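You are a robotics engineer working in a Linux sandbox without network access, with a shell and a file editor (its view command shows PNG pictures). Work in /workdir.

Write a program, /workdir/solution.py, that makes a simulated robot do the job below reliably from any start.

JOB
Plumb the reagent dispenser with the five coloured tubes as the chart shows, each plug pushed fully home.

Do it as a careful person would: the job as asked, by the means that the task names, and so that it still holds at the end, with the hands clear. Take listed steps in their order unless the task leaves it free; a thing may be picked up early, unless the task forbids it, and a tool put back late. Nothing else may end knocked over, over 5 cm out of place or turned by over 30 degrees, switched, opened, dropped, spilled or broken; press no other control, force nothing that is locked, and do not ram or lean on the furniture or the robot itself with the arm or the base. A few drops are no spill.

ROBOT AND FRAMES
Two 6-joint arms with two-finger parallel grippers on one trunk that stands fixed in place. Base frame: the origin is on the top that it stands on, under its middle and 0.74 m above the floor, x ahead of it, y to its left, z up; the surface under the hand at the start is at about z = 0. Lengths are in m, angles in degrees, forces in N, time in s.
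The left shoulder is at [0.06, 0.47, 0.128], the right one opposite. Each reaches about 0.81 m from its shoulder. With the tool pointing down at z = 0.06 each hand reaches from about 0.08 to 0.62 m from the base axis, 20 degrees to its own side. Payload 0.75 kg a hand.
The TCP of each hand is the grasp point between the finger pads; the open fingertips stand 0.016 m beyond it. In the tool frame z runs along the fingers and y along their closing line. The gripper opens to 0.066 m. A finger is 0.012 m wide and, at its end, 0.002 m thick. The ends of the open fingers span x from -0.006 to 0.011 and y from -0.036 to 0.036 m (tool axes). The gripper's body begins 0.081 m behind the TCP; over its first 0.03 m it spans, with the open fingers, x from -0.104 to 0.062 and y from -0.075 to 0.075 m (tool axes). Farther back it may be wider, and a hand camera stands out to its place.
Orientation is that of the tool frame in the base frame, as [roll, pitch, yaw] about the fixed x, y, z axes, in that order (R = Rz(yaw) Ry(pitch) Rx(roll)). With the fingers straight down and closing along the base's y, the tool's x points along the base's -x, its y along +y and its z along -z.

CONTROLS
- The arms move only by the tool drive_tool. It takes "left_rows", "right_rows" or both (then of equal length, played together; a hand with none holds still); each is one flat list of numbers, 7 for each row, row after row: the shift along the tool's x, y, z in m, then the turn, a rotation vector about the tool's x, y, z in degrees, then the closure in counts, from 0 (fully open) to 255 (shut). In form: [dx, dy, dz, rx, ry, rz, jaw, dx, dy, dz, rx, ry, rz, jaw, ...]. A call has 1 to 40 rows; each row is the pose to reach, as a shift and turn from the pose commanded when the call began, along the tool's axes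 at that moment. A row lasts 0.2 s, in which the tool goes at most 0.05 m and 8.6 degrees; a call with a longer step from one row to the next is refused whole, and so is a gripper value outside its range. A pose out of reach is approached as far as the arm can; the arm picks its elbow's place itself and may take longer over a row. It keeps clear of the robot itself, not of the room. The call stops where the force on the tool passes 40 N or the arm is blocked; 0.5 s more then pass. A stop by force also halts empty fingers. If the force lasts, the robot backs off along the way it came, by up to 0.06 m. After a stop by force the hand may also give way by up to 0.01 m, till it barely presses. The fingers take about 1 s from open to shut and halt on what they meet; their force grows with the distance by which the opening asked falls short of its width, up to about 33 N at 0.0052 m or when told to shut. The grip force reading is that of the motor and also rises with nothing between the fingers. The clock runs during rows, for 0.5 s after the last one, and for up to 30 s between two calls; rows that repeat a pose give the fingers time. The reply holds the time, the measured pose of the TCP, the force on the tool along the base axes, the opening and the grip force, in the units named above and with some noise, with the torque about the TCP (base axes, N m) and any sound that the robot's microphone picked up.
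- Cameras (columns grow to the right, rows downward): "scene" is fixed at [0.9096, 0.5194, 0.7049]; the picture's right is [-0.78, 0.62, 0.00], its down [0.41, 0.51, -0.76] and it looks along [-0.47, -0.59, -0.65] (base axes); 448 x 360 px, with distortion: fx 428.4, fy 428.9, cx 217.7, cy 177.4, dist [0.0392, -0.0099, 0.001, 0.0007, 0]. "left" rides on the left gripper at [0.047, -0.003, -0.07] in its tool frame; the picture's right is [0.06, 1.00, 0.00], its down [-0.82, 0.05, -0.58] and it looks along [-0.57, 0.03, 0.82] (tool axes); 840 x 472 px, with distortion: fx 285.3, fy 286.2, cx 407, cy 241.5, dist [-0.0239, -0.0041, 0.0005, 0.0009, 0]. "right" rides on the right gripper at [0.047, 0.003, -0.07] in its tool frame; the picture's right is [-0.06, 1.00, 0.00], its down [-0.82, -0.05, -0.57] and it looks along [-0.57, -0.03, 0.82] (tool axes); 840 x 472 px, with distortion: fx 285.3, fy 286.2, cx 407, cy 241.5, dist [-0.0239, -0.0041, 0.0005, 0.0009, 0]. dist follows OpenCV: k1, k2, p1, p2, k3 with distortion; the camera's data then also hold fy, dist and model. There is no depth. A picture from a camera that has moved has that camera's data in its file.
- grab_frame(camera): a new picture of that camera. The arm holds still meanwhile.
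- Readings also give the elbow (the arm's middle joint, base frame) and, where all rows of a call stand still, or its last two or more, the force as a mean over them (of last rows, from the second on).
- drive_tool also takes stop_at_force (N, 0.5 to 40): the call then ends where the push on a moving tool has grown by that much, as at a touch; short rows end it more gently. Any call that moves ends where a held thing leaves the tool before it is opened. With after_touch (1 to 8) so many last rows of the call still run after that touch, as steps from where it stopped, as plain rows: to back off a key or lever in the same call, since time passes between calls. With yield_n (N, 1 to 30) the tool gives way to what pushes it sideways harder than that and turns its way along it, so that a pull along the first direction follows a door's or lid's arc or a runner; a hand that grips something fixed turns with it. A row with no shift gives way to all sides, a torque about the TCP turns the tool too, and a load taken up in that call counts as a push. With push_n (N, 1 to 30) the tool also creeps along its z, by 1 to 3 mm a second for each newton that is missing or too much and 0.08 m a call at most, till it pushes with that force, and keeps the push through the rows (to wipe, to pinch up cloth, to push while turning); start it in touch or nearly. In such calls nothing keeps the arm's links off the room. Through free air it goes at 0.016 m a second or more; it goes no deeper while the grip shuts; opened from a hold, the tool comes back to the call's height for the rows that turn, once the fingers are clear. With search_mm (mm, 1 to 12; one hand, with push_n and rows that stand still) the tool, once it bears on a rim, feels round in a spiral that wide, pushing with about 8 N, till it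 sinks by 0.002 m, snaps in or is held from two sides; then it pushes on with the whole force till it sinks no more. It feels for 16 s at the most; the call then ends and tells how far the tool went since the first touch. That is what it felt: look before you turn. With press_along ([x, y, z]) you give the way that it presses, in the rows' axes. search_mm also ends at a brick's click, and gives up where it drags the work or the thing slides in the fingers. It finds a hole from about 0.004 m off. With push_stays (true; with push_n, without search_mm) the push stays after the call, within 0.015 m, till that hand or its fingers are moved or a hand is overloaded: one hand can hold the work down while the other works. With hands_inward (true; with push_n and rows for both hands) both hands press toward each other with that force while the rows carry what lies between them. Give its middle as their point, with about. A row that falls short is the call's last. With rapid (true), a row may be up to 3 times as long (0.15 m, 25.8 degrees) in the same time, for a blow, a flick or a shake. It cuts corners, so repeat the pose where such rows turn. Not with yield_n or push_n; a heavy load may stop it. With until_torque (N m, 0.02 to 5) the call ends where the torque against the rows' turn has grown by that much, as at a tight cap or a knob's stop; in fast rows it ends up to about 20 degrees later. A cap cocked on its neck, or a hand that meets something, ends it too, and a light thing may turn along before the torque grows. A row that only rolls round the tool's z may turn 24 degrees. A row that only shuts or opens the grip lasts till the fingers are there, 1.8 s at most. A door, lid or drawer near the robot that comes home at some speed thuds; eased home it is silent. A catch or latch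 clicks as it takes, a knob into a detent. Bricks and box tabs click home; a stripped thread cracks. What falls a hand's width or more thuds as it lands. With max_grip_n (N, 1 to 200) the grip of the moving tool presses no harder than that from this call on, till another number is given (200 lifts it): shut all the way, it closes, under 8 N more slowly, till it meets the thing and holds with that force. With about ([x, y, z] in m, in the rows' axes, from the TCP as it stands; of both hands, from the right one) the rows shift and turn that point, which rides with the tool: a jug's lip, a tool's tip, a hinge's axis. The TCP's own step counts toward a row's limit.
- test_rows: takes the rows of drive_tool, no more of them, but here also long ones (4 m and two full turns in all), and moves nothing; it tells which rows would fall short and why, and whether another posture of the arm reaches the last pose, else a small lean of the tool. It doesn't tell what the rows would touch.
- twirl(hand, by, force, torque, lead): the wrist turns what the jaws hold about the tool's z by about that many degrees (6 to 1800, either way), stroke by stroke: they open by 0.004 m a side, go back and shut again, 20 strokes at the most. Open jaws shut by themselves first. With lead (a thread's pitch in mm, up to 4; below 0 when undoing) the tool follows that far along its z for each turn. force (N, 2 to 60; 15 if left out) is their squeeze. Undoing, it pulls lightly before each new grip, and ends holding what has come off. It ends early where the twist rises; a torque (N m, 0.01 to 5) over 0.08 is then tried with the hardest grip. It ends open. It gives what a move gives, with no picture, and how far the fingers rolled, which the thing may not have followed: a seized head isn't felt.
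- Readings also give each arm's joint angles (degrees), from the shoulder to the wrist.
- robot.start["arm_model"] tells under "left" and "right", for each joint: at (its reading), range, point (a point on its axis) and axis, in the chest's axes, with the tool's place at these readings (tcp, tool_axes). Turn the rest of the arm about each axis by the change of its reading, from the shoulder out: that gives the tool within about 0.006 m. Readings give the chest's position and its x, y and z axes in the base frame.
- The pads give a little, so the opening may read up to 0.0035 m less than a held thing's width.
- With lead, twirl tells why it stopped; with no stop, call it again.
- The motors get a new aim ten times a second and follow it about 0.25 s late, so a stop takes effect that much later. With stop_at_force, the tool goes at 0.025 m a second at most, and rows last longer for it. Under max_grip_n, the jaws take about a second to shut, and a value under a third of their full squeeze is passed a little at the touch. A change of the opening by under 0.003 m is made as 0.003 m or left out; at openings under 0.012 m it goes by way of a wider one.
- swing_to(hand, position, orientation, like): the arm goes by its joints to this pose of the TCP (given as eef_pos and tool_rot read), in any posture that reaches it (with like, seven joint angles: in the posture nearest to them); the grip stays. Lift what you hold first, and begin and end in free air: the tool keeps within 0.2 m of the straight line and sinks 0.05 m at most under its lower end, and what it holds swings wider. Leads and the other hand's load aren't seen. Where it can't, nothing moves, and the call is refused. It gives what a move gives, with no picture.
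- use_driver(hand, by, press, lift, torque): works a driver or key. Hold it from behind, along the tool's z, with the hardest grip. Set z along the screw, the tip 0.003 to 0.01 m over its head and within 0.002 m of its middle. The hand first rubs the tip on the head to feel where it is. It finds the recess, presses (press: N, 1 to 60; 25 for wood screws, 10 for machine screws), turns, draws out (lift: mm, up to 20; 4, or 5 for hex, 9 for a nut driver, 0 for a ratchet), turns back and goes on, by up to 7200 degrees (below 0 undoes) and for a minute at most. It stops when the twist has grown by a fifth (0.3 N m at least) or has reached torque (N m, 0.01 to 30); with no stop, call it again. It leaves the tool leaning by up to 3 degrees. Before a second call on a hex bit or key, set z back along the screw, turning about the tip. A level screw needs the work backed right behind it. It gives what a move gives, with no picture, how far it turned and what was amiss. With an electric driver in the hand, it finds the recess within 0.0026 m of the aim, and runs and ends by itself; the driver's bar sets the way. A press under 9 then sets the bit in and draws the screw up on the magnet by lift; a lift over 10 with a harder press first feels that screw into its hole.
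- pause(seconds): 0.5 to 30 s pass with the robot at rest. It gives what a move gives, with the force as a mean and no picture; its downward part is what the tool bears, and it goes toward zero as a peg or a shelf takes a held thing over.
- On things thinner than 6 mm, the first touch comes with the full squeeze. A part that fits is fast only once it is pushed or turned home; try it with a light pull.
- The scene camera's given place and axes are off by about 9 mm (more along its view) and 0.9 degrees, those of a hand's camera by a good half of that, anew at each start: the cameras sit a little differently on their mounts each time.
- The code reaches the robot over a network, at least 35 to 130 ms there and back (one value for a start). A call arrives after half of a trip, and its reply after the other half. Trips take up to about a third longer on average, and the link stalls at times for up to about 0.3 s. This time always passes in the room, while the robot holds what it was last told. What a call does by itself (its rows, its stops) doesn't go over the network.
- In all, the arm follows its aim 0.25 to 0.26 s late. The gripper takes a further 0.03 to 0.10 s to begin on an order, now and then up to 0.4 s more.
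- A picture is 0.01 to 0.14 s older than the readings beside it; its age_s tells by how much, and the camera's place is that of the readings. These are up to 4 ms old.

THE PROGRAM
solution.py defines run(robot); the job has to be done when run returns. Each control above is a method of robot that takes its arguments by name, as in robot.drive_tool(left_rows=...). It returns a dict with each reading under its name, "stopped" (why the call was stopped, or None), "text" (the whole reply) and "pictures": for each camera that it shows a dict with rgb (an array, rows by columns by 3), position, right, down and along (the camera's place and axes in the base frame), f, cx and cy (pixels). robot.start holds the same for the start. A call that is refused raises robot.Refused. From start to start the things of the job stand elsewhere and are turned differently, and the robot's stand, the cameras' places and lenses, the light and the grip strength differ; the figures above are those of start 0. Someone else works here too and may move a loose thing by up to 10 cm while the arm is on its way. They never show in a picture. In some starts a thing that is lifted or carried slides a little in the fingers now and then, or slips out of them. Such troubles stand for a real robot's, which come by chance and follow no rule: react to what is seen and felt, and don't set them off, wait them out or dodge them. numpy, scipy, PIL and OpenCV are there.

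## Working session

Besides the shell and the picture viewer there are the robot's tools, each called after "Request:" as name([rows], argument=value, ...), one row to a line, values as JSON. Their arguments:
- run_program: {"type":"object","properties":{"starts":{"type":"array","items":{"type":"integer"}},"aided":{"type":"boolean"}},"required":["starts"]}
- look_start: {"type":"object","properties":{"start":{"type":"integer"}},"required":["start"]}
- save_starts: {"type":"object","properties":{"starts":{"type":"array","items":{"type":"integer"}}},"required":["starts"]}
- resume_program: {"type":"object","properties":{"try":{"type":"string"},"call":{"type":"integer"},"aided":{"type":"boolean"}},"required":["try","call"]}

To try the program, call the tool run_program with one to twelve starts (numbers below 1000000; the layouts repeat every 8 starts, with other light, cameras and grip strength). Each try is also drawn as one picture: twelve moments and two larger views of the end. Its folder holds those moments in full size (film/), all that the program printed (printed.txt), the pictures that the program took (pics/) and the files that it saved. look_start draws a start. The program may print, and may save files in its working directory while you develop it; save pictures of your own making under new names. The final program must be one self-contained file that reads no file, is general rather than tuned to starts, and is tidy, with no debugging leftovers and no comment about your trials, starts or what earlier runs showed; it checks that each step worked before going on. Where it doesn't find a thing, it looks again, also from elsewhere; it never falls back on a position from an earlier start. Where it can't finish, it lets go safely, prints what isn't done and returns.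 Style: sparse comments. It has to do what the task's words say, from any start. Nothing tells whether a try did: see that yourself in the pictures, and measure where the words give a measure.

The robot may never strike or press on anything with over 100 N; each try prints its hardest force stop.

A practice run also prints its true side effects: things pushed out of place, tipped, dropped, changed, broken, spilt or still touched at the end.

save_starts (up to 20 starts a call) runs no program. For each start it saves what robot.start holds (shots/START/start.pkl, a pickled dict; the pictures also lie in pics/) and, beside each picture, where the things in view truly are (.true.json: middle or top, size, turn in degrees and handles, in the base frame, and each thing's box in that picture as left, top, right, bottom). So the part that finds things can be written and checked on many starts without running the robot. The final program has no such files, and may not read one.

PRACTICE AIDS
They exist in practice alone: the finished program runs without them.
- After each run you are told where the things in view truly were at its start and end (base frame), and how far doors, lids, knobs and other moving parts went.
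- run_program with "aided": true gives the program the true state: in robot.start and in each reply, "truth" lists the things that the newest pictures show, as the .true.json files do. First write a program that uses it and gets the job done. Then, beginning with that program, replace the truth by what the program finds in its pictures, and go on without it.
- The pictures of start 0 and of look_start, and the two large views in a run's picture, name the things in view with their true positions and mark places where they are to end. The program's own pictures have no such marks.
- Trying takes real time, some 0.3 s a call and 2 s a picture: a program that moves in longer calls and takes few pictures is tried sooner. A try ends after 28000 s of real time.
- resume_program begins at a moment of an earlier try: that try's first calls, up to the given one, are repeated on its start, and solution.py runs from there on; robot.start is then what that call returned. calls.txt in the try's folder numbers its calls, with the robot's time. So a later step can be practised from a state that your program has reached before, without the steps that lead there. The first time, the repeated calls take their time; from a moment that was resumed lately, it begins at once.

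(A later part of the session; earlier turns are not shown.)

```bash
cd /workdir; cat src/p1_geom.py src/p2_model.py
```

```text
"""Plumbs the reagent dispenser: five tubes, ten plugs, each pushed home and checked by eye."""
import copy
import itertools

import cv2
import numpy as np
from scipy import ndimage
from scipy.optimize import least_squares
from scipy.spatial.distance import cdist
from scipy.spatial.transform import Rotation

UP = np.array([0.0, 0.0, 1.0])
SIDES = ("left", "right")


# ---------------------------------------------------------------- geometry

def unit(v):
    v = np.asarray(v, float)
    return v / np.maximum(np.linalg.norm(v, axis=-1, keepdims=True), 1e-12)


def norm(v):
    return np.linalg.norm(v, axis=-1)


def turn(vector):
    return Rotation.from_rotvec(vector).as_matrix()


def turn_vector(matrix):
    return Rotation.from_matrix(matrix).as_rotvec()


def about(axis, degrees):
    a = np.radians(degrees)
    i, j = (axis + 1) % 3, (axis + 2) % 3
    m = np.zeros(np.shape(a) + (3, 3))
    m[..., axis, axis] = 1
    m[..., i, i] = m[..., j, j] = np.cos(a)
    m[..., j, i] = np.sin(a)
    m[..., i, j] = -np.sin(a)
    return m


def rx(degrees):
    return about(0, degrees)


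def ry(degrees):
    return about(1, degrees)


def rz(degrees):
    return about(2, degrees)


def apply(matrix, v):
    return np.einsum("...ij,...j->...i", matrix, v)


def heading(v):
    return np.degrees(np.arctan2(v[..., 1], v[..., 0]))


def level(degrees):
    return rz(degrees)[..., 0]


def wrap(degrees):
    return (degrees + 180) % 360 - 180


def angle(a, b):
    return np.degrees(np.arccos(np.clip(np.sum(unit(a) * unit(b), -1), -1, 1)))


def orthonormal(matrix):
    u, _, v = np.linalg.svd(matrix)
    return u @ v


def grid(**ranges):
    mesh = np.meshgrid(*ranges.values(), indexing="ij")
    return {name: m.ravel().astype(float) for name, m in zip(ranges, mesh)}


def dense(corners, step):
    """The corners with even steps of at most this size between them."""
    return np.concatenate([corners[:1]] + [np.linspace(a, b, int(np.abs(b - a).max() / step) + 2)[1:] for a, b in zip(corners, corners[1:])])


class Pose:
    """A rigid frame, or an array of them."""

    def __init__(self, p=(0, 0, 0), R=np.eye(3)):
        self.p, self.R = np.asarray(p, float), np.asarray(R, float)

    def __matmul__(self, other):
        return Pose(self.p + apply(self.R, other.p), self.R @ other.R)

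    def __getitem__(self, index):
        return Pose(self.p[index], self.R[index])

    def inverse(self):
        back = np.swapaxes(self.R, -1, -2)
        return Pose(-apply(back, self.p), back)

    def out(self, points):
        return self.p + np.asarray(points, float) @ self.R.T

    def into(self, points):
        return (np.asarray(points, float) - self.p) @ self.R

    def shifted(self, v):
        return Pose(self.p + v, self.R)

    def back(self, metres):
        return Pose(self.p - metres * self.R[..., 2], self.R)

    def nudged(self, step):
        return Pose(self.p + step[:3], turn(step[3:6]) @ self.R)

    def step_to(self, other):
        return np.r_[other.p - self.p, turn_vector(other.R @ self.R.T)]

    def line_to(self, other, shift=0.01, degrees=3.0):
        step = self.step_to(other)
        count = int(np.ceil(max(norm(step[:3]) / shift, np.degrees(norm(step[3:])) / degrees, 1)))
        part = np.arange(1, count + 1)[:, None] / count
        return Pose(self.p + part * step[:3], turn(part * step[3:]) @ self.R)


class Box:
    def __init__(self, x, y, z, frame=Pose()):
        self.lo, self.hi = np.array([x, y, z], float).T
        self.frame = frame

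    def placed(self, frame):
        return Box(*zip(self.lo, self.hi), frame @ self.frame)

    def distance(self, points):
        d = np.abs(self.frame.into(points) - (self.lo + self.hi) / 2) - (self.hi - self.lo) / 2
        return norm(np.maximum(d, 0)) + np.minimum(d.max(-1), 0)

    def hides(self, eye, points):
        o = self.frame.into(eye)
        d = self.frame.into(points) - o
        d = np.where(np.abs(d) < 1e-9, 1e-9, d)
        a, b = (self.lo + 5e-4 - o) / d, (self.hi - 5e-4 - o) / d
        near, far = np.minimum(a, b).max(-1), np.maximum(a, b).min(-1)
        return (near < far) & (near < 1) & (far > 0)


class Post:
    """A cylinder along the z axis of its frame."""

    def __init__(self, xy, radius, z, frame=Pose()):
        self.xy, self.radius, self.z, self.frame = np.array(xy, float), radius, np.array(z, float), frame

    def placed(self, frame):
        return Post(self.xy, self.radius, self.z, frame @ self.frame)

    def distance(self, points):
        p = self.frame.into(points)
        side = norm(p[..., :2] - self.xy) - self.radius
        end = np.maximum(self.z[0] - p[..., 2], p[..., 2] - self.z[1])
        return np.hypot(np.maximum(side, 0), np.maximum(end, 0)) + np.minimum(np.maximum(side, end), 0)

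    def hides(self, eye, points):
        o = self.frame.into(eye)
        d = self.frame.into(points) - o
        off = o[:2] - self.xy
        a = np.maximum(np.sum(d[..., :2] ** 2, -1), 1e-12)
        b = d[..., :2] @ off
        disc = b * b - a * (off @ off - (self.radius - 3e-4) ** 2)
        root = np.sqrt(np.maximum(disc, 0))
        dz = np.where(np.abs(d[..., 2]) < 1e-9, 1e-9, d[..., 2])
        t0, t1 = (self.z[0] + 3e-4 - o[2]) / dz, (self.z[1] - 3e-4 - o[2]) / dz
        near = np.maximum((-b - root) / a, np.minimum(t0, t1))
        far = np.minimum((-b + root) / a, np.maximum(t0, t1))
        return (disc > 0) & (near < far) & (near < 1) & (far > 0)


class Group:
    """Solids inside a box; far from the box, only the box is measured."""

    def __init__(self, box, solids):
        self.box, self.solids = box, solids

    def distance(self, points):
        d = np.array(self.box.distance(points))
        near = d < 0.085
        d[near] = distance_to(self.solids, points[near])
        return d


def distance_to(solids, points):
    d = np.full(np.shape(points)[:-1], 1.0)
    for solid in solids:
        d = np.minimum(d, solid.distance(points))
    return d


def hidden_by(solids, eye, points):
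    hidden = np.zeros(np.shape(points)[:-1], bool)
    for solid in solids:
        hidden |= solid.hides(eye, points)
    return hidden


# ---------------------------------------------------------------- arm geometry

UPPER_ARM = np.array([0.0596, 0.0, 0.3])
FOREARM = 0.3
HAND = 0.2
REAL_JOINTS = [0, 1, 3, 4, 5, 6]
STIFFNESS = np.array([75.0, 170.0, 220.0, 42.0, 52.0, 9.0])
FULL_GAP = 0.066


class Chain:
    """Kinematics of one arm, for arrays of postures; only the wrist-bent-down branch is used."""

    def __init__(self, start, side):
        model = start["arm_model"][side]
        self.sign = np.sign(model["axis"][0][2])
        self.shoulder = Pose(np.array(model["point"][1]) + start["chest position"])
        self.offsets = np.zeros(6)
        self.low, self.high = np.array(model["range"])[REAL_JOINTS].T + [[4.0], [-4.0]]
        self.low[2], self.low[4] = 20.0, 10.0

    def changed(self, shoulder, offsets):
        other = copy.copy(self)
        other.shoulder, other.offsets = shoulder, offsets
        return other

    def links(self, q):
        q = q + self.offsets
        upper = self.shoulder.R @ rz(self.sign * q[..., 0]) @ ry(q[..., 1])
        fore = upper @ ry(q[..., 2])
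        R = fore @ rz(self.sign * q[..., 3]) @ ry(q[..., 4]) @ rz(self.sign * q[..., 5])
        elbow = self.shoulder.p + upper @ UPPER_ARM
        wrist = elbow + FOREARM * fore[..., 2]
        return upper, elbow, wrist, Pose(wrist + HAND * R[..., 2], R)

    def tool(self, q):
        return self.links(q)[-1]

    def solve(self, pose):
        """Joint angles for the pose(s); NaN where out of reach."""
        pose = self.shoulder.inverse() @ pose
        w = pose.p - HAND * pose.R[..., 2]
        upper = norm(UPPER_ARM)
        crank = np.degrees(np.arctan2(UPPER_ARM[0], UPPER_ARM[2]))
        cosine = (np.sum(w * w, -1) - upper ** 2 - FOREARM ** 2) / (2 * upper * FOREARM)
        bend = np.arccos(np.where(np.abs(cosine) < 1, cosine, np.nan))
        lean = np.arctan2(norm(w[..., :2]), w[..., 2]) - np.arctan2(FOREARM * np.sin(bend), upper + FOREARM * np.cos(bend))
        lean, bend = np.degrees(lean) - crank, np.degrees(bend) + crank
        m = np.swapaxes(rz(heading(w)) @ ry(lean + bend), -1, -2) @ pose.R
        return np.stack([self.sign * heading(w), lean, bend,
                         self.sign * np.degrees(np.arctan2(m[..., 1, 2], m[..., 0, 2])),
                         np.degrees(np.arccos(np.clip(m[..., 2, 2], -1, 1))),
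                         self.sign * np.degrees(np.arctan2(m[..., 2, 1], -m[..., 2, 0]))], -1) - self.offsets

    def slack(self, q):
        """Degrees to the nearest joint limit."""
        return np.nan_to_num(np.minimum(q - self.low, self.high - q).min(-1), nan=-180.0)

    def spheres(self, q, gap):
        """Centres and radii of spheres that cover the arm, without the fingertips."""
        upper, elbow, wrist, tool = self.links(q)
        hand, radii = hand_spheres(gap)
        hand = tool.p[..., None, :] + hand @ np.swapaxes(tool.R, -1, -2)
        fore = wrist[..., None, :] + np.linspace(0, 1, 9)[:, None] * (elbow - wrist)[..., None, :]
        rod = self.shoulder.p + np.linspace(0.12, 0.3, 6)[:, None] * upper[..., None, :, 2]
        return np.concatenate([hand, fore, rod], -2), np.r_[radii, [0.04] * 7, 0.05, 0.055, [0.03] * 5, 0.045]

    def slop(self, q):
        """Where the joints come to rest beyond their aim: the sag, and the half width of the friction's dead band."""
        tool = self.tool(q)
        lever = norm((tool.p - 0.1 * tool.R[..., 2] - self.shoulder.p)[..., None, :2])
        sag = np.array([0, 0, 0.53, 0, 0.1, 0]) + lever * [0, 2.15, 0, 0, 0, 0]
        return sag, np.array([0.27, 0, 0.42, 0.17, 0.12, 0.28]) + lever * [0, 1.35, 0, 0, 0, 0]

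    def give(self, q, point, force):
        """How far the aims must lead the soft joints for this point of the tool to exert the force."""
        moved = (self.tool(q + 0.01 * np.eye(6)) @ Pose(point)).p - self.tool(q).out(point)
        return np.degrees(moved @ force / np.radians(0.01) / STIFFNESS)


def hand_spheres(gap):
    parts = []
    for s in (-1, 1):
        for x, y, z, r in ((0.006, 0.008, -0.012, 0.008), (0.009, 0.012, -0.027, 0.011),
                           (0.014, 0.016, -0.043, 0.012), (0.012, 0.016, -0.06, 0.013)):
            parts += [(t * x, s * (gap / 2 + y), z, r) for t in (-1, 1)]
        parts += [(t * 0.016, s * y, -0.084, 0.013) for t in (-1, 1) for y in (0.012, 0.039, 0.066)]
        parts += [(x, s * 0.015, z, 0.015) for x, z in ((-0.092, -0.107), (-0.07, -0.118))]
    parts += [(0.048, 0, -0.081, 0.014), (-0.045, 0, -0.125, 0.015)]
    parts += [(0, 0, z, 0.036) for z in (-0.115, -0.145, -0.172)]
    parts = np.array(parts)
    return parts[:, :3], parts[:, 3]


# ---------------------------------------------------------------- the things, in their own frames

# Dispenser frame: on the table under the row of ports, x to its front, y from the bottles to the nozzle.
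PORTS = {"bottle A": (-0.293, 0.119), "bottle B": (-0.225, 0.119), "bottle C": (-0.157, 0.119),
         "valve 1": (-0.072, 0.060), "valve 2": (-0.036, 0.060), "valve 3": (0.0, 0.060), "valve OUT": (0.036, 0.060),
         "pump IN": (0.102, 0.072), "pump OUT": (0.142, 0.072), "nozzle": (0.222, 0.106)}
COLLAR_RADIUS, COLLAR_HEIGHT, BORE_RADIUS = 0.0095, 0.0055, 0.0033
CAP_RADIUS, CAP_Z = 0.0204, (0.098, 0.1125)
PLATE = Box((-0.045, 0.045), (-0.36, 0.284), (0, 0.005))
VALVE = Box((-0.0305, 0.0305), (-0.0925, 0.056), (0.005, 0.053))
PUMP = Box((-0.0303, 0.0303), (0.08, 0.1643), (0.005, 0.0652))
RACK = Box((-0.03, 0.03), (-0.338, -0.112), (0.005, 0.097))
NOZZLE_HEAD = Box((-0.037, 0.021), (0.202, 0.242), (0.085, 0.1))
NOZZLE_STAND = Box((-0.037, 0.018), (0.206, 0.238), (0.005, 0.085))
CAPS = [Post((0, y), CAP_RADIUS, CAP_Z) for name, (y, _) in PORTS.items() if name.startswith("bottle")]
COLLARS = [Post((0, y), COLLAR_RADIUS, (z - COLLAR_HEIGHT, z)) for y, z in PORTS.values()]
DISPENSER = [PLATE, VALVE, PUMP, RACK, NOZZLE_HEAD, NOZZLE_STAND] + CAPS + COLLARS
BENCH = Box((-0.15, 0.4), (-0.6, 0.6), (-0.1, 0.3))
MAST = Post((0, 0), 0.05, (0, 1.0))

# Chart frame: on the table under the middle of the board's front edge; the print is placed across and up the board.
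COLOURS = ("red", "yellow", "blue", "green", "orange")
CHART_FACE = Pose(R=ry(-30))
CHART = [Box((-0.012, 0), (-0.21, 0.21), (0, 0.305), CHART_FACE), Box((-0.195, -0.12), (-0.21, 0.21), (0, 0.2))]
KEY_ACROSS, KEY_UP = -0.176, (0.121, 0.0975, 0.074, 0.0505, 0.027)
DOTS_ACROSS, DOTS_UP = np.array([-0.1765, -0.1345, -0.0925, -0.046, -0.0125, 0.021, 0.0545, 0.097, 0.131, 0.1795]), 0.191

# Plug frame: in the middle of the hexagonal body, z toward the nose, y through two corners of the hexagon.
BODY_HALF, BODY_RADIUS, BODY_FLAT = 0.0106, 0.0081, 0.007
NOSE = Post((0, 0), 0.0026, (BODY_HALF, 0.0206))
SLEEVE = Post((0, 0), 0.0033, (-0.0187, -BODY_HALF))
TUBE_RADIUS = 0.002


def stem(port):
    """A seated plug with the start of its tube."""
    y, z = PORTS[port]
    return [Post((0, y), BODY_RADIUS, (0, z + 2 * BODY_HALF)), Post((0, y), SLEEVE.radius, (0, z + 0.04))]


def mouth(port):
    return np.array([0, *PORTS[port]])
```

```bash
cd /workdir; cat src/p3_vision.py
```

```text
# ---------------------------------------------------------------- pictures

HUES = {"red": (2, 10), "orange": (24, 10), "yellow": (46, 11), "green": (134, 28), "blue": (222, 8), "pump": (208, 10)}
WHITE, CHROMA, SHADE = "white", "chroma", "shade"


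class View:
    """One picture with its camera; `mask` is true where the robot's own fingers are in the way."""

    def __init__(self, picture):
        self.pose = Pose(picture["position"], orthonormal(np.array([picture[k] for k in ("right", "down", "along")]).T))
        self.focal = np.array([picture["f"], picture.get("fy", picture["f"])], float)
        self.centre = np.array([picture["cx"], picture["cy"]], float)
        self.dist = np.array(picture.get("dist", np.zeros(5)), float)
        rgb = cv2.GaussianBlur(np.asarray(picture["rgb"], np.float32), (0, 0), 0.6)
        pixels = rgb[::4, ::4].reshape(-1, 3)
        value = pixels.mean(1)
        grey = (value > 70) & (pixels.max(1) < 250) & (np.ptp(pixels, axis=1) < 0.25 * value)
        if grey.sum() > 200:
            rgb /= np.median(pixels[grey] / value[grey, None], 0)
        self.rgb = rgb / max(np.percentile(value, 90), 120)
        self.mask = np.zeros(rgb.shape[:2], bool)
        self.layers = {}

    def at(self, pose):
        other = copy.copy(self)
        other.pose = pose
        return other

    def layer(self, name):
        if name not in self.layers:
            r, g, b = cv2.split(self.rgb)
            if name == WHITE:
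                made = np.minimum(np.minimum(r, g), b)
            elif name == CHROMA:
                made = np.maximum(np.maximum(r, g), b) - self.layer(WHITE)
            elif name == SHADE:
                made = 0.7 * np.log(np.maximum(np.maximum(r, g), b) + 0.1)
            elif name.endswith("tint"):
                made = self.rgb @ (1.5 * np.sqrt(2 / 3) * np.cos(np.radians(HUES[name.split()[0]][0] - np.array([0, 120, 240]))))
            elif name == "hsv":
                made = cv2.cvtColor(self.rgb, cv2.COLOR_RGB2HSV)
            else:
                hue, width = HUES[name]
                h, _, v = cv2.split(self.layer("hsv"))
                made = np.clip(2 * (1.25 - np.abs(wrap(h - hue)) / width), 0, 1) * self.layer(CHROMA) / (v + 0.08)
                made = np.clip(made / (0.4 if name == "pump" else 0.55), 0, 1.3)
            self.layers[name] = made.astype(np.float32)
        return self.layers[name]

    def depth(self, points):
        return self.pose.into(points)[..., 2]

    def project(self, points):
        """Pixels of the points; far outside the picture for those behind or beside the camera."""
        p = self.pose.into(points)
        xy = p[..., :2] / np.maximum(p[..., 2:], 1e-4)
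        x, y = xy[..., 0], xy[..., 1]
        k1, k2, p1, p2, k3 = self.dist
        r = np.minimum(x * x + y * y, 4.0)
        radial = 1 + r * (k1 + r * (k2 + r * k3))
        near = r < 4
        uv = np.stack([x * radial + near * (2 * p1 * x * y + p2 * (r + 2 * x * x)),
                       y * radial + near * (p1 * (r + 2 * y * y) + 2 * p2 * x * y)], -1)
        return np.where(p[..., 2:] > 1e-3, uv * self.focal + self.centre, -1e4).clip(-1e4, 1e4)

    def rays(self, uv):
        uv = np.asarray(uv, float)
        matrix = np.array([[self.focal[0], 0, self.centre[0]], [0, self.focal[1], self.centre[1]], [0, 0, 1]])
        xy = cv2.undistortPoints(uv.reshape(-1, 1, 2), matrix, self.dist).reshape(uv.shape)
        return unit(np.concatenate([xy, np.ones(xy.shape[:-1] + (1,))], -1)) @ self.pose.R.T

    def on_level(self, uv, z):
        rays = self.rays(uv)
        return self.pose.p + rays * (z - self.pose.p[2]) / np.minimum(rays[..., 2:], -1e-3)

    def shows(self, uv, margin=2):
        height, width = self.mask.shape
        u, v = np.round(uv[..., 0]).astype(int), np.round(uv[..., 1]).astype(int)
        inside = (u >= margin) & (u < width - margin) & (v >= margin) & (v < height - margin)
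        return inside & ~self.mask[v.clip(0, height - 1), u.clip(0, width - 1)]

    def pixel_rates(self, points, normals, pivot):
        """How far the points move along their picture normals, per shift and turn about the pivot."""
        p = self.pose.into(points)
        n = normals * self.focal / p[:, 2:]
        pull = np.c_[n, -np.sum(n * p[:, :2], 1) / p[:, 2]] @ self.pose.R.T
        return np.c_[pull, np.cross(points - pivot, pull)]


def sample(image, uv):
    flat = np.asarray(uv, np.float32).reshape(-1, 2)
    values = ndimage.map_coordinates(image, flat.T[::-1], order=1, mode="nearest")
    return values.reshape(np.shape(uv)[:-1])


class Edges:
    """Points on model outlines; `sign` tells whether the picture's `layer` rises (1), falls (-1) or does either (0) toward `inside`."""

    def __init__(self, points, tangents, inside, layer, sign, weight=1.0):
        self.points, self.tangents, self.layer, self.sign, self.weight = points, tangents, layer, sign, weight
        self.inside = np.broadcast_to(inside, points.shape)

    def only(self, keep):
        return Edges(self.points[keep], self.tangents[keep], self.inside[keep], self.layer, self.sign, self.weight)

    def placed(self, frame):
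        return Edges(frame.out(self.points), self.tangents @ frame.R.T, frame.out(self.inside), self.layer, self.sign, self.weight)

    def measure(self, view, reach):
        """Points, outward picture normals, pixel offsets of the nearest good edge, and weights (0 where none)."""
        uv = view.project(self.points)
        along = unit(view.project(self.points + 1e-4 * self.tangents) - uv)
        normal = np.c_[along[:, 1], -along[:, 0]]
        inward = view.project(self.points + 1e-4 * unit(self.inside - self.points)) - uv
        normal *= np.where(np.sum(normal * inward, 1) > 0, -1, 1)[:, None]
        keep = view.shows(uv, 3) & view.shows(uv + 3 * normal) & view.shows(uv - 3 * normal)
        points, uv, along, normal = self.points[keep], uv[keep], along[keep], normal[keep]
        if not len(points):
            return points, normal, np.zeros(0), np.zeros(0)
        steps = np.arange(-np.ceil(reach) - 2, np.ceil(reach) + 2.1, 0.5)
        line = uv[:, None] + steps[:, None] * normal[:, None]
        profile = sum(sample(view.layer(self.layer), line + t * along[:, None]) for t in (-1, 0, 1)) / 3
        slope, steps = profile[:, :-4] - profile[:, 4:], steps[2:-2]
        slope = self.sign * slope if self.sign else np.abs(slope)
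        peak = (slope[:, 1:-1] >= slope[:, :-2]) & (slope[:, 1:-1] > slope[:, 2:])
        score = peak * slope[:, 1:-1].clip(0, 0.3) * np.exp(-0.5 * (steps[1:-1] / reach) ** 2)
        best, row = score.argmax(1) + 1, np.arange(len(points))
        before, top, after = (slope[row, best + k] for k in (-1, 0, 1))
        offset = steps[best] + 0.25 * ((before - after) / np.minimum(before - 2 * top + after, -1e-6)).clip(-1, 1)
        weight = (score.max(1) > 0) * np.clip((top - 0.035) / 0.12, 0, 1)
        return points, normal, offset, weight * self.weight


def circle(centre, radius, count):
    out = level(np.arange(count) * 360 / count)
    return np.asarray(centre) + radius * out, np.cross(UP, out), out


def post_outline(post, eye, count, whole_top=False):
    top, tangents, out = circle(np.r_[post.xy, post.z[1]], post.radius, count)
    bottom = top - UP * np.ptp(post.z)
    facing = np.sum(out * (eye - top), 1) > 0
    use_top = whole_top | (facing != (eye[2] > post.z[1]))
    use_bottom = facing != (eye[2] < post.z[0])
    middle = np.r_[post.xy, post.z.mean()]
    points, directions = [top[use_top], bottom[use_bottom]], [tangents[use_top], tangents[use_bottom]]
    inside = [np.tile(np.r_[post.xy, post.z[1]] if whole_top else middle, (use_top.sum(), 1)), np.tile(middle, (use_bottom.sum(), 1))]
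    away = eye - middle
    if norm(away[:2]) > 2 * post.radius and abs(away[2]) < 1.5 * norm(away[:2]):
        spread = np.degrees(np.arccos(post.radius / norm(away[:2])))
        sides = middle + post.radius * level(heading(away) + np.array([-spread, spread]))
        sides = (sides[:, None] + np.ptp(post.z) * np.array([-0.25, 0, 0.25])[:, None] * UP).reshape(-1, 3)
        points, directions, inside = points + [sides], directions + [np.tile(UP, (6, 1))], inside + [np.tile(middle, (6, 1))]
    return np.vstack(points), np.vstack(directions), np.vstack(inside)


def box_outline(box, eye, spacing, lowest=0.012):
    ends = np.array([box.lo, box.hi])
    facing = np.array([eye < box.lo, eye > box.hi])
    points, tangents = [np.zeros((0, 3))], [np.zeros((0, 3))]
    for k, a, b in itertools.product(range(3), (0, 1), (0, 1)):
        i, j = (k + 1) % 3, (k + 2) % 3
        if facing[a, i] != facing[b, j]:
            line = np.zeros((max(int((box.hi[k] - box.lo[k]) / spacing), 2), 3))
            line[:, k] = np.linspace(box.lo[k] + 0.004, box.hi[k] - 0.004, len(line))
            line[:, i], line[:, j] = ends[a, i], ends[b, j]
            points.append(line[line[:, 2] > lowest])
            tangents.append(np.tile(np.eye(3)[k], (len(points[-1]), 1)))
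    return np.vstack(points), np.vstack(tangents), ends.mean(0)


def dispenser_edges(eye, plugged=(), screens=()):
    """The outlines that an eye at this place in the dispenser's frame should see."""
    groups = [Edges(*box_outline(block, eye, 0.005), WHITE, -1, 0.5) for block in (VALVE, PUMP)]
    groups += [Edges(*post_outline(cap, eye, 28), CHROMA, 1, 0.4) for cap in CAPS]
    for name, collar in zip(PORTS, COLLARS):
        top = np.r_[collar.xy, collar.z[1]]
        groups.append(Edges(*post_outline(collar, eye, 24, whole_top=name != "nozzle"), WHITE, 1))
        if name not in plugged and eye[2] > top[2] + 0.1 * norm(eye - top):
            groups.append(Edges(*circle(top, BORE_RADIUS, 12)[:2], top, WHITE, -1))
    screens = DISPENSER[1:] + list(screens) + [Post((0, PORTS[port][0]), BODY_RADIUS, PORTS[port][1] + np.array([0, 0.025])) for port in plugged]
    return [g.only(~hidden_by(screens, eye, g.points)) for g in merged(groups)]


def merged(groups):
    kinds = {}
    for g in groups:
        kinds.setdefault((g.layer, g.sign, g.weight), []).append(g)
    return [Edges(*(np.vstack([getattr(g, k) for g in same]) for k in ("points", "tangents", "inside")), *kind)
            for kind, same in kinds.items()]


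class Fit:
    """A fitted frame with its information matrix and the share of its outline that was found."""

    def __init__(self, frame, info, found, share):
        self.frame, self.info, self.found, self.share = frame, info, found, share


def fit_frame(views, outline, frame, pivot, prior, reaches, start=None):
    """Moves `frame` till its outline lies on the pictures' edges.

    `prior` is the information on a shift and a turn about `pivot` from `frame`; the search begins at `start`.
    """
    first = Pose(pivot).inverse() @ frame
    x = np.zeros(6) if start is None else Pose(pivot).step_to(start @ first.inverse())
    for reach in reaches:
        now = Pose(pivot).nudged(x) @ first
        rates, offsets, weights = [np.zeros((0, 6))], [np.zeros(0)], [np.zeros(0)]
        for view in views:
            for group in merged(outline(now.into(view.pose.p))):
                points, normals, offset, weight = group.placed(now).measure(view, reach)
                rates.append(view.pixel_rates(points, normals, pivot + x[:3]))
                offsets.append(offset)
                weights.append(weight)
        rates, offsets, weights = np.vstack(rates), np.concatenate(offsets), np.concatenate(weights)
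        step = np.zeros(6)
        for scale in (reach, reach / 2, reach / 3, reach / 3):
            w = weights / (1 + ((offsets - rates @ step) / scale) ** 2) ** 2
            info = rates.T * w @ rates
            step = np.linalg.solve(info + prior, rates.T * w @ offsets - prior @ x)
        x = np.r_[x[:3] + step[:3], turn_vector(turn(step[3:]) @ turn(x[3:]))]
    found = int(np.sum((weights > 0.1) & (np.abs(offsets - rates @ step) < 1.0)))
    return Fit(Pose(pivot).nudged(x) @ first, info, found, found / max(len(offsets), 1))


def spread(metres, degrees):
    return np.diag(np.r_[np.broadcast_to(metres, 3), np.radians(np.broadcast_to(degrees, 3))] ** -2.0)


def dispenser_marks():
    """Surface points of the dispenser by what they look like."""
    marks = {colour: circle(np.r_[cap.xy, cap.z[1]], 0.016, 10)[0] for colour, cap in zip(("red", "yellow", "blue"), CAPS)}
    marks["collar"] = np.vstack([circle((0, y, z), 0.0065, 4)[0] for y, z in PORTS.values()])
    for name, block in (("dark", VALVE), ("pump", PUMP)):
        g = grid(x=(-0.023, -0.015), y=np.linspace(block.lo[1] + 0.006, block.hi[1] - 0.006, 6))
        top = np.c_[g["x"], g["y"], np.full(len(g["x"]), block.hi[2])]
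        ys = np.array([y for y, _ in PORTS.values() if block.lo[1] < y < block.hi[1]])
        between = [(0, y, block.hi[2]) for y in np.r_[ys - 0.016, ys + 0.016]]
        front = [(block.hi[0], y, 0.012) for y in g["y"][:6]]
        marks[name] = np.vstack([top, between, front])
    return marks


def mark_map(view, name, blur):
    """How much each pixel speaks for a mark of this kind within about `blur` pixels."""
    key = (name, blur)
    if key not in view.layers:
        white, chroma = view.layer(WHITE), view.layer(CHROMA)
        if name.endswith("ink"):
            made = np.max([view.layer(colour) for colour in COLOURS if name in ("ink", f"{colour} ink")], 0).clip(0, 1)
            made = made * np.clip((cv2.blur(white, (25, 25)) - 0.2) / 0.15, 0, 1)
            made = cv2.dilate(made, np.ones((int(1.5 * blur) | 1,) * 2)) + 0.3
        elif name == "collar":
            made = np.clip((white - 0.4) / 0.3, 0, 1)
        elif name == "dark":
            made = np.clip((0.55 - white - 2 * chroma) / 0.15, 0, 1)
        else:
            made = view.layer(name).clip(0, 1)
        view.layers[key] = cv2.GaussianBlur(made, (0, 0), blur / 2 if name.endswith("ink") else blur) - 0.35
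    return view.layers[key]


def mark_score(view, pixels, blur):
    """How well the marks match at these pixels (name: array of trials x marks x 2); unseen marks count as neutral."""
    total = 0
    for name, uv in pixels.items():
        image = mark_map(view, name, blur)
        u, v = (np.round(uv[..., k]).astype(int).clip(0, image.shape[1 - k] - 1) for k in (0, 1))
        total = total + np.sum(view.shows(uv) * image[v, u], -1)
    return total


def seen_marks(eye):
    return {name: points[~hidden_by(DISPENSER, eye, points)] for name, points in dispenser_marks().items()}


def search_frame(views, marks, start, stages):
    """The upright frame near `start` whose marks match the pictures best, and its score."""
    centre, score = np.array([*start.p[:2], heading(start.R[:, 0])]), 0
    for metres, steps, degrees, turns, blur in stages:
        g = grid(x=np.linspace(-metres, metres, steps), y=np.linspace(-metres, metres, steps), yaw=np.linspace(-degrees, degrees, turns))
        trials = centre + np.c_[g["x"], g["y"], g["yaw"]]
        shifts, back = trials[:, None] * [1, 1, 0], np.swapaxes(rz(trials[:, 2]), 1, 2)
        score = sum(mark_score(view, {k: view.project(shifts + p @ back) for k, p in marks(view.pose.p - centre * [1, 1, 0]).items()}, blur)
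                    for view in views)
        centre = trials[np.argmax(score)]
    return Pose(centre * [1, 1, 0], rz(centre[2])), score.max()


def find_dispenser(view):
    return search_frame([view], seen_marks, Pose((0.3, 0, 0)), ((0.3, 41, 36, 19, 4), (0.016, 9, 5, 11, 1.5)))


def on_chart(across, up):
    g = grid(across=across, up=up)
    return CHART_FACE.out(np.c_[0 * g["up"], g["across"], g["up"]])


def chart_marks(_):
    marks = {f"{colour} ink": on_chart(KEY_ACROSS + np.array([-0.011, 0, 0.011]), [up]) for colour, up in zip(COLOURS, KEY_UP)}
    marks["ink"] = on_chart(DOTS_ACROSS, [DOTS_UP, DOTS_UP + 0.012])
    return marks


def find_chart(views, start, metres):
    """The chart's frame, searched for within so many metres of `start`, and its score."""
    stages = ((metres, int(metres / 0.006) | 1, 36, 13, 4), (0.018, 10, 8, 9, 2.5), (0.005, 6, 2, 5, 1))
    return search_frame(views, chart_marks, start, stages)


def read_chart(views, frame):
    """The two ports of each colour, from the dots over the ports' names; None unless all dots are legible."""
    dots = frame.out(on_chart(DOTS_ACROSS, DOTS_UP + np.array([-0.002, 0.002, 0.01, 0.018]))).reshape(len(PORTS), -1, 3)
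    votes = np.zeros((len(PORTS), len(COLOURS)))
    for view in views:
        uv = view.project(dots)
        vivid = view.shows(uv) * ~hidden_by(DISPENSER, view.pose.p, dots) * np.clip(sample(view.layer(CHROMA), uv) / 0.1 - 1.5, 0, 1)
        votes += np.array([np.mean(vivid * sample(view.layer(colour), uv), 1) for colour in COLOURS]).T
    wanted = {colour: [port for port, vote in zip(PORTS, votes) if vote[k] > 0.12 + 0.6 * vote.sum()] for k, colour in enumerate(COLOURS)}
    return wanted if all(len(ports) == 2 for ports in wanted.values()) else None


def sight_dispenser(view, metres, degrees, plugged=()):
    """The camera's pose as the dispenser shows it, given how far off the view's own pose may be."""
    eye, start = view.pose.p, Pose()
    if degrees > 1.2:
        marks = seen_marks(eye)
        for reach, blur in ((2 * degrees + np.degrees(metres / 0.2), 4), (1.5, 2)):
            g = grid(a=np.linspace(-reach, reach, 13), b=np.linspace(-reach, reach, 13), c=np.linspace(-1, 1, 5) * min(reach, 5),
                     d=np.linspace(-1, 1, 3) * metres * blur / 4)
            turns = turn(np.radians(np.c_[g["a"], g["b"], g["c"]]) @ view.pose.R.T)
            shifts = g["d"][:, None] * view.pose.R[:, 2]
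            pixels = {k: view.project(eye + shifts[:, None] + (start.out(p) - eye) @ np.swapaxes(turns, 1, 2)) for k, p in marks.items()}
            best = np.argmax(mark_score(view, pixels, blur) - 0.01 * (g["a"] ** 2 + g["b"] ** 2 + g["c"] ** 2))
            start = Pose(eye + shifts[best], turns[best]) @ start.shifted(-eye)
    fit = fit_frame([view], lambda e: dispenser_edges(e, plugged), Pose(), eye, spread(metres, degrees), (8, 6, 4, 3, 2, 2), start)
    return Fit(fit.frame.inverse() @ view.pose, fit.info, fit.found, fit.share)


def sight_port(view, port, plugged, screens):
    """The camera's pose as a nearby port and its surroundings show it."""
    def outline(radius):
        return lambda eye: [g.only(norm(g.points - mouth(port)) < radius) for g in dispenser_edges(eye, plugged, screens)]

    rough = fit_frame([view], outline(1.0), Pose(), view.pose.p, spread(0.002, 0.5), (10, 8, 5, 3, 2)).frame
    fit = fit_frame([view], outline(0.028), rough, rough.out(mouth(port)), spread(0.0005, 0.05), (3, 2, 2))
    return Fit(fit.frame.inverse() @ view.pose, fit.info, fit.found, fit.share)


def finger_outline(gap, sign, upper=1.0, lower=1.0):
    """A finger's silhouette for its hand's camera: upper edge, tip and lower edge, as three pairs of points."""
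    top, bottom, outside = np.array([[0.00753, 0.00067, 0.0172], [-0.00271, 0.00067, 0.0172], [0.00753, 0.00208, 0.0172]])
    lines = [(outside + upper * np.array([0.00815, 0.01931, -0.0422]), outside), (top, bottom),
             (bottom, bottom + lower * np.array([-0.01517, 0.00416, -0.0422]))]
    return (np.array(lines) + [0, gap / 2, 0]) * [1, sign, 1]


def finger_edges(gap):
    groups = []
    for sign in (-1, 1):
        for a, b in finger_outline(gap, sign):
            points = np.linspace(a, b, int(norm(b - a) / 0.0015) + 4)[2:-2]
            groups.append(Edges(points, np.tile(unit(b - a), (len(points), 1)), (0, sign * (gap / 2 + 0.003), 0), WHITE, -1))
    return groups


def sight_fingers(views, gap):
    """The camera's pose in the tool's frame, from views that stand at its given one."""
    eye = views[0].pose
    edges = merged(finger_edges(gap))[0]
    inward = 0.0015 * unit(np.cross(edges.tangents, edges.points - eye.p))
    inward *= np.sign(np.sum(inward * (edges.inside - edges.points), 1))[:, None]
    light = cv2.GaussianBlur(np.max([view.layer(WHITE) for view in views], 0).clip(0, 0.5), (0, 0), 2)
    g = grid(x=np.arange(-14, 15, 2), y=np.arange(-14, 15, 2), z=np.arange(-24, 25, 3))
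    shifts = 0.001 * np.c_[g["x"], g["y"], g["z"]] @ eye.R.T
    outer, inner = (sample(light, views[0].project(edges.points + s * inward + shifts[:, None])) for s in (-1, 1))
    start = Pose(shifts[np.argmax(np.sum(outer - 1.5 * inner, 1))])
    fit = fit_frame(views, lambda _: finger_edges(gap), Pose(), eye.p, spread(0.008, 0.5), (8, 5, 3, 2, 2), start)
    return Fit(fit.frame.inverse() @ eye, fit.info / len(views), fit.found, fit.share)


def mask_fingers(view, mount, gap, margin):
    mask = np.zeros(view.mask.shape, np.uint8)
    for sign in (-1, 1):
        line = view.at(mount).project(finger_outline(gap, sign, 1.2, 2.0).reshape(-1, 3))
        far = line[0] + [sign * 1000, -100]
        cv2.fillPoly(mask, [np.round(np.vstack([far, line, [far[0], line[-1, 1]]])).astype(np.int32)], 1)
    view.mask = cv2.dilate(mask, cv2.getStructuringElement(cv2.MORPH_ELLIPSE, (2 * margin + 1,) * 2)) > 0
```

```bash
cd /workdir; cat src/p4_plugs.py src/p5_arm.py
```

```text
# ---------------------------------------------------------------- plugs in pictures

def hexagon(z):
    return BODY_RADIUS * level(30 + 60 * np.arange(6)) + z * UP


def plug_edges(eye, colour, near=False):
    """The outline of a plug for an eye at this place in the plug's frame; from near, its facets and its nose too."""
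    ring = hexagon(0)
    following = np.roll(ring, -1, 0)
    facing = unit(ring + following) @ eye > BODY_RADIUS * np.cos(np.pi / 6)
    outline, creases = [], []
    for k in range(6):
        line = (ring[k] + np.linspace(-0.85, 0.85, 12)[:, None] * BODY_HALF * UP, np.tile(UP, (12, 1)))
        if facing[k] or facing[k - 1]:
            (outline if facing[k] != facing[k - 1] else creases).append(line)
        for end in (-1, 1):
            if facing[k] != (end * eye[2] > BODY_HALF):
                outline.append((ring[k] + np.linspace(0.14, 0.86, 5)[:, None] * (following[k] - ring[k]) + end * BODY_HALF * UP,
                                np.tile(unit(following[k] - ring[k]), (5, 1))))
    hull = Post((0, 0), BODY_RADIUS + 0.0005, (-BODY_HALF - 0.001, BODY_HALF + 0.001))
    tail = Post((0, 0), SLEEVE.radius + 0.0008, (SLEEVE.z[0] - 0.004, SLEEVE.z[1]))
    tube = Post((0, 0), TUBE_RADIUS + 0.001, (SLEEVE.z[0] - 0.01, SLEEVE.z[0] - 0.0005))
    tip = Post((0, 0), NOSE.radius + 0.001, (BODY_HALF + 0.0005, NOSE.z[1]))
    layer = f"{colour} tint" if near else colour

    def against(edges, *parts):
        return edges.only(~hidden_by(parts, eye, eye + 3 * (edges.points - eye)))

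    body = against(Edges(*map(np.vstack, zip(*outline or [(np.zeros((0, 3)),) * 2])), np.zeros(3), layer, 1), tail, tip)
    groups = [body.only(~NOSE.hides(eye, body.points)), against(Edges(*post_outline(SLEEVE, eye, 20), layer, 1, 0.5), hull, tube)]
    if near:
        groups.append(against(Edges(*post_outline(NOSE, eye, 20), WHITE, 0, 0.5), hull))
        groups += [Edges(*line, np.zeros(3), SHADE, 0, 0.7) for line in creases]
    return groups


def plug_frame(centre, axis, top=UP):
    """A plug with this axis and with a flat toward `top`; arrays allowed."""
    axis = unit(axis)
    y = unit(np.cross(axis, top) + [0, 1e-9, 0])
    return Pose(centre, np.stack([np.cross(y, axis), y, axis], -1))


class Plug:
    """A plug with the pictures that show it."""

    def __init__(self, colour, frame, views=(), score=0.0):
        self.colour, self.frame, self.views, self.score = colour, frame, list(views), score

    @property
    def axis(self):
        return self.frame.R[:, 2]

    @property
    def lying(self):
        return self.frame.p[2] < 0.0105 and abs(self.axis[2]) < 0.15


PATCH = np.stack(np.meshgrid(*[np.arange(-24, 25) * 0.001] * 2), -1)


def plug_templates(axes):
    """Weights on PATCH that favour a plug's colour inside its silhouette; the axes are given in the patch's frame."""
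    along = unit(axes[:, :2] + 1e-6)[:, None, None]
    flat, deep = norm(axes[:, :2])[:, None, None], axes[:, 2, None, None]
    u, v = np.sum(PATCH * along, -1), np.abs(PATCH[..., 0] * along[..., 1] - PATCH[..., 1] * along[..., 0])

    def part(z, radius, grown=0.0):
        bulge = np.abs(deep) * np.sqrt(np.maximum(radius ** 2 - v * v, 0)) + grown
        return (v < radius + grown) & (u > z[0] * flat - bulge) & (u < z[1] * flat + bulge)

    body, near = (part((-BODY_HALF, BODY_HALF), 0.0075, grown) for grown in (0, 0.004))
    sleeve, nose = part(SLEEVE.z, SLEEVE.radius) & ~body, part(NOSE.z, NOSE.radius) & (~body | (deep < 0))
    weights = np.select([nose, body, sleeve, near & ~part((-0.03, 0), 0.0045)], [-2.0, 1.0, 2.0, -1.0], 0)
    return (weights / np.abs(weights).sum((1, 2), keepdims=True)).reshape(len(axes), -1).astype(np.float32)


def plug_scores(view, colour, centres, axes, screens=DISPENSER[1:6]):
    """How well a plug matches at each of these nearby centres with each axis, from -1 to 1."""
    ray = unit(centres[0] - view.pose.p)
    right = unit(np.cross(view.pose.R[:, 1], ray))
    basis = np.array([right, np.cross(ray, right), ray])
    points = centres[:, None] + PATCH.reshape(-1, 2) @ basis[:2]
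    uv = view.project(points)
    shown = view.shows(uv) & ~hidden_by(screens, view.pose.p, points[0] - 0.02 * ray)
    return (shown * (2 * sample(view.layer(colour), uv).clip(0, 1) - 1)).astype(np.float32) @ plug_templates(axes @ basis.T).T


def blobs(view, colour):
    """Rays through the thick patches of the colour, each with the distance at which it would be a plug."""
    thick = cv2.distanceTransform(((view.layer(colour) > 0.5) & ~view.mask).astype(np.uint8), cv2.DIST_L2, 5)
    thick = cv2.GaussianBlur(thick, (0, 0), 1.5)
    rows, columns = np.nonzero((thick >= cv2.dilate(thick, np.ones((7, 7)))) & (thick > 2.5))
    uv, radii, keep = np.c_[columns, rows].astype(float), thick[rows, columns], []
    for k in np.argsort(-radii)[:200]:
        if all(norm(uv[k] - uv[j]) > 1.3 * radii[j] for j in keep):
            keep.append(k)
    if not keep:
        return []
    rays = view.rays(uv[keep])
    return list(zip(rays, BODY_FLAT * view.focal[0] / radii[keep] / (rays @ view.pose.R[:, 2]) ** 1.5))


def plug_places(views, colour, possible):
    """Where plugs may be: where a blob's ray meets the table, or the ray of a blob in another view."""
    def fits(distance, expected):
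        return 0.55 < distance / expected < 1.6

    rays = [(view.pose.p, ray, far) for view in views for ray, far in blobs(view, colour) if far < 0.9]
    places = [eye + ray * (BODY_FLAT - eye[2]) / ray[2] for eye, ray, far in rays if ray[2] < -0.15 and fits((BODY_FLAT - eye[2]) / ray[2], far)]
    for (a, u, u_far), (b, v, v_far) in itertools.combinations(rays, 2):
        if norm(a - b) > 0.02 and u @ v < 0.99:
            s, t = np.linalg.lstsq(np.c_[u, -v], b - a, rcond=None)[0]
            middle = (a + s * u + b + t * v) / 2
            if fits(s, u_far) and fits(t, v_far) and norm(a + s * u - middle) < 0.004 and middle[2] > 0.012:
                places.append(middle)
    kept = []
    for place in places:
        if possible(place) and all(norm(place - k) > 0.005 for k in kept):
            kept.append(place)
    return kept


def match_plug(views, colour, place):
    """The best plug near the place, with its score in each view."""
    lying = place[2] < 0.012
    g = grid(yaw=np.arange(0, 360, 10 if lying else 15), dip=(0,) if lying else (-25, 0, 20, 40, 58, 72, 84))
    axes = (rz(g["yaw"]) @ ry(g["dip"]))[..., 0]
    g = grid(x=(0, -2, 2, -4, 4), y=(0, -2, 2, -4, 4), z=(0,) if lying else (0, -3, 3))
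    centres = place + 0.001 * np.c_[g["x"], g["y"], g["z"]]
    scores = np.array([plug_scores(view, colour, centres, axes) for view in views])
    i, j = np.unravel_index(np.argmax(scores.sum(0)), scores.shape[1:])
    return plug_frame(centres[i], axes[j]), scores[:, i, j]


def refine_plug(views, colour, frame, metres, degrees, reaches=(5, 4, 3, 2, 2), near=False):
    """Fits a plug's outline; the leeway is given along and about the plug's own axes."""
    axes = np.kron(np.eye(2), frame.R)
    return fit_frame(views, lambda eye: plug_edges(eye, colour, near), frame, frame.p, axes @ spread(metres, degrees) @ axes.T, reaches)


def refine_any_roll(views, colour, frame, metres, degrees):
    """The better of two close fits: with the hexagon as it is, and turned by half a facet."""
    rough = refine_plug(views, colour, frame, metres, degrees, (8, 6, 4)).frame
    return max((refine_plug(views, colour, rough @ Pose(R=rz(roll)), metres, degrees, (4, 4, 3, 2, 2), True) for roll in (0, 30)),
               key=lambda fit: fit.share)


def find_plugs(views, colour, possible):
    """The plugs of the colour at places that pass the test `possible`, the clearest first."""
    found = []
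    for place in plug_places(views, colour, possible):
        seeing = [view for view in views if view.shows(view.project(place), 6) and not hidden_by(DISPENSER, view.pose.p, place[None])[0]]
        if seeing:
            frame, scores = match_plug(seeing, colour, place)
            if scores.max() > 0.5 and np.sum(scores > 0.35) >= (1 if place[2] < 0.012 else 2):
                found.append(Plug(colour, frame, [view for view, score in zip(seeing, scores) if score > 0.35], scores.sum()))
    plugs = []
    for plug in sorted(found, key=lambda p: -p.score - 0.1 * p.lying):
        eye = plug.views[0].pose.p
        if all(norm(np.cross(unit(p.frame.p - eye), plug.frame.p - eye)) > 0.011 for p in plugs):
            leeway = ((0.001, 0.002, 0.002), (8, 3, 3)) if plug.lying else (0.003, (12, 12, 20))
            plug.frame = refine_plug(plug.views, colour, plug.frame, *leeway).frame
            plugs.append(plug)
    return plugs


# ---------------------------------------------------------------- the arms

class Trouble(Exception):
    """A step that did not work."""


class Link:
    """Calls the robot and keeps its newest readings."""

    def __init__(self, robot):
        self.robot, self.readings = robot, dict(robot.start)

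    def call(self, name, **arguments):
        try:
            reply = getattr(self.robot, name)(**arguments)
        except self.robot.Refused as refusal:
            raise Trouble(f"{name} was refused: {refusal}") from refusal
        self.readings.update(reply)
        return reply

    def picture(self, camera):
        return View(self.call("grab_frame", camera=camera)["pictures"][camera])


def whitener(info, floor):
    return np.linalg.cholesky(np.linalg.inv(np.linalg.inv(info + np.eye(6)) + np.linalg.inv(floor))).T


class Arm:
    """One arm with its camera. Poses are true ones in the dispenser's frame; postures are joint readings."""

    def __init__(self, link, side):
        self.link, self.side = link, side
        self.nominal = self.chain = Chain(link.robot.start, side)
        first = View(link.robot.start["pictures"][side])
        self.given_mount = self.mount = self.nominal.tool(self.q).inverse() @ first.pose
        self.finger_views, self.finger_fit = [first.at(self.mount)], None
        self.first_shoulder, self.sightings, self.errors = self.nominal.shoulder, [], np.zeros(17)
        self.aim, self.bias, self.load, self.jaw, self.held = None, np.zeros(6), 0, 0, None

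    def reading(self, name):
        return self.link.readings[f"{self.side}_{name}"]

    @property
    def q(self):
        return self.nominal.solve(Pose(self.reading("eef_pos"), Rotation.from_euler("xyz", self.reading("tool_rot"), degrees=True).as_matrix()))

    @property
    def gap(self):
        return float(self.reading("width"))

    @property
    def tool(self):
        return self.chain.tool(self.q)

    @property
    def grasp(self):
        """The tool's pose in the frame of the held plug, whose x is taken toward the hand."""
        return plug_frame(self.held.frame.p, self.held.axis, -UP).inverse()

    def stand_in(self, frame):
        self.first_shoulder = frame.inverse() @ self.nominal.shoulder
        self.sightings, self.errors = [], np.zeros(17)
        self.chain = self.nominal.changed(self.first_shoulder, np.zeros(6))

    def look(self):
        view = self.link.picture(self.side)
        if len(self.finger_views) < 4 and self.jaw == 0:
            self.finger_views.append(view.at(self.given_mount))
            self.finger_fit = sight_fingers(self.finger_views, self.gap)
            self.mount = self.finger_fit.frame
        view.pose = self.tool @ self.mount
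        mask_fingers(view, self.mount, self.gap, 2)
        return view

    def sight(self, view, plugged=()):
        """Puts the view where the dispenser shows it to be and learns from that; tells whether it could."""
        metres, degrees = ((0.015, 4.0), (0.008, 2.5), (0.005, 1.5), (0.002, 0.5))[min(len(self.sightings), 3)]
        fit = sight_dispenser(view, metres, degrees, plugged)
        if fit.found < 120 or fit.share < 0.5:
            return False
        view.pose = fit.frame
        self.sightings.append((self.q, fit.frame, whitener(fit.info, spread(0.001, 0.15))))
        self.calibrate()
        return True

    def calibrate(self):
        """Fits the shoulder's place, the joints' offsets and the camera's mount to all sightings."""
        postures, poses, weights = zip(*self.sightings)
        seen = Pose([pose.p for pose in poses], [pose.R for pose in poses])
        sigma = np.r_[0.02, 0.02, 0.002, np.radians([0.15, 0.15, 3]), 1, 1, 2.5, 2.5, 2.5]
        fingers = whitener(25 * self.finger_fit.info + spread(0.01, 0.4), spread(0.0003, 0.1))

        def model(x):
            return self.nominal.changed(self.first_shoulder.nudged(x[:6]), np.r_[0, x[6:11]]), self.finger_fit.frame.nudged(x[11:])

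        def misfit(x):
            chain, mount = model(x)
            eye = chain.tool(np.array(postures)) @ mount
            steps = np.c_[seen.p - eye.p, turn_vector(seen.R @ np.swapaxes(eye.R, 1, 2))]
            return np.r_[apply(np.array(weights), steps).ravel(), x[:11] / sigma, fingers @ x[11:]]

        self.errors = least_squares(misfit, self.errors, x_scale=np.r_[sigma, [0.002] * 6], loss="soft_l1", f_scale=2, max_nfev=12).x
        self.chain, self.mount = model(self.errors)

    def swing(self, q):
        """Goes by the joints; afterwards the commanded pose is known."""
        aim = q - self.chain.slop(q)[0]
        pose = self.nominal.tool(aim)
        reply = self.link.call("swing_to", hand=self.side, position=pose.p.tolist(), like=np.insert(aim, 2, 0).tolist(),
                               orientation=Rotation.from_matrix(pose.R).as_euler("xyz", degrees=True).tolist())
        self.aim, self.load = None if reply["stopped"] else aim, 0
        return reply

    def rows(self, aims):
        steps = self.nominal.tool(self.aim).inverse() @ self.nominal.tool(aims)
        return np.c_[steps.p, np.degrees(turn_vector(steps.R)), np.full(len(aims), self.jaw)].ravel().tolist()

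    def aims_for(self, path):
        """Aims that make the soft joints follow the postures."""
        sag, band = self.chain.slop(path)
        moves = np.diff(np.vstack([self.q, path]), axis=0)
        lead, leads = (self.aim - self.load - self.q + sag[0] + self.bias).clip(-band[0], band[0]), []
        for move, limit in zip(moves, band):
            lead = (lead + 6 * move).clip(-limit, limit)
            leads.append(lead)
        return path - sag - self.bias + np.array(leads)

    def straight(self, pose):
        path = self.chain.solve(self.tool.line_to(pose))
        if self.chain.slack(path).min() < min(self.chain.slack(self.q), 0) - 3:
            raise Trouble("a pose is out of reach")
        return path

    def slide(self, pose, pace=0.02):
        follow([self], self.straight(pose)[:, None], pace)

    def settle(self, pose, tolerance=0.0007, tries=3):
        """Goes straight to the pose and corrects what the joints fall short of."""
        for _ in range(tries):
            self.slide(pose, 0.01)
            if norm(self.tool.p - pose.p) < tolerance:
                break

    def press(self, poses, force):
        """Heads through the poses while the held plug is pushed down with this extra force; tells what was heard."""
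        if self.aim is None:
            self.swing(self.q)
        corners = np.array([self.q] + [self.chain.solve(pose) for pose in poses])
        if np.isnan(corners).any():
            raise Trouble("a pose is out of reach")
        path = paced([self], corners[:, None], 0.001, 1.0)[:, 0]
        path = np.vstack([path, path[-1:].repeat(max(3 - len(path), 1), 0)])
        load = self.chain.give(self.q, self.held.frame.p, -force * UP)
        loads = self.load + (load - self.load) * np.minimum(np.arange(1, len(path) + 1) / 3, 1)[:, None]
        aims, self.load = self.aims_for(path) + loads, load
        return drive([self], aims[:, None])

    def grip(self, gap):
        if self.aim is None:
            self.swing(self.q)
        jaw = int(np.clip(255 * (1 - gap / FULL_GAP), 0, 255))
        if jaw != self.jaw or abs(self.gap - gap) > 0.02:
            self.jaw, self.held = jaw, None
            drive([self], self.aim[None, None])


def drive(arms, aims):
    """Plays the aims (rows x arms x joints) and tells what was heard. After a stop the commanded poses are unknown."""
    heard = ""
    for part in np.array_split(aims, (len(aims) + 39) // 40):
        reply = arms[0].link.call("drive_tool", **{f"{arm.side}_rows": arm.rows(part[:, k]) for k, arm in enumerate(arms)})
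        heard += "".join(line for line in reply["text"].splitlines() if line.startswith("heard"))
        for k, arm in enumerate(arms):
            arm.aim = None if reply["stopped"] else part[-1, k]
        if reply["stopped"]:
            raise Trouble(f"the arm was stopped: {reply['stopped']}")
    return heard


def paced(arms, path, pace, degrees=6.5):
    """The path (rows x arms x joints) in rows of at most `pace` metres, without its first one."""
    fine, cost = dense(path, 1.0), 1e-9
    for k, arm in enumerate(arms):
        tools = arm.chain.tool(fine[:, k])
        turns = np.degrees(norm(turn_vector(tools.R[1:] @ np.swapaxes(tools.R[:-1], 1, 2))))
        cost = np.maximum(cost, np.maximum(norm(np.diff(tools.p, axis=0)) / pace, turns / degrees))
    cost = np.r_[0, np.cumsum(cost)]
    marks = np.linspace(0, cost[-1], int(cost[-1]) + 2)[1:]
    return np.apply_along_axis(lambda joint: np.interp(marks, cost, joint), 0, fine)


def follow(arms, path, pace=0.035):
    """Takes the arms through the postures (rows x arms x joints) together."""
    for arm in arms:
        if arm.aim is None:
            arm.swing(arm.q)
    path = paced(arms, np.concatenate([[[arm.q for arm in arms]], path]), pace)
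    aims = np.stack([np.vstack([arm.aim, arm.aims_for(path[:, k])]) for k, arm in enumerate(arms)], 1)
    drive(arms, np.concatenate([paced(arms, aims[k:k + 2], 0.048, 8.3) for k in range(len(path))]))
    for k, arm in enumerate(arms):
        arm.bias, arm.load = (arm.bias + 0.3 * (arm.q - path[-1, k])).clip(-0.4, 0.4), 0
```

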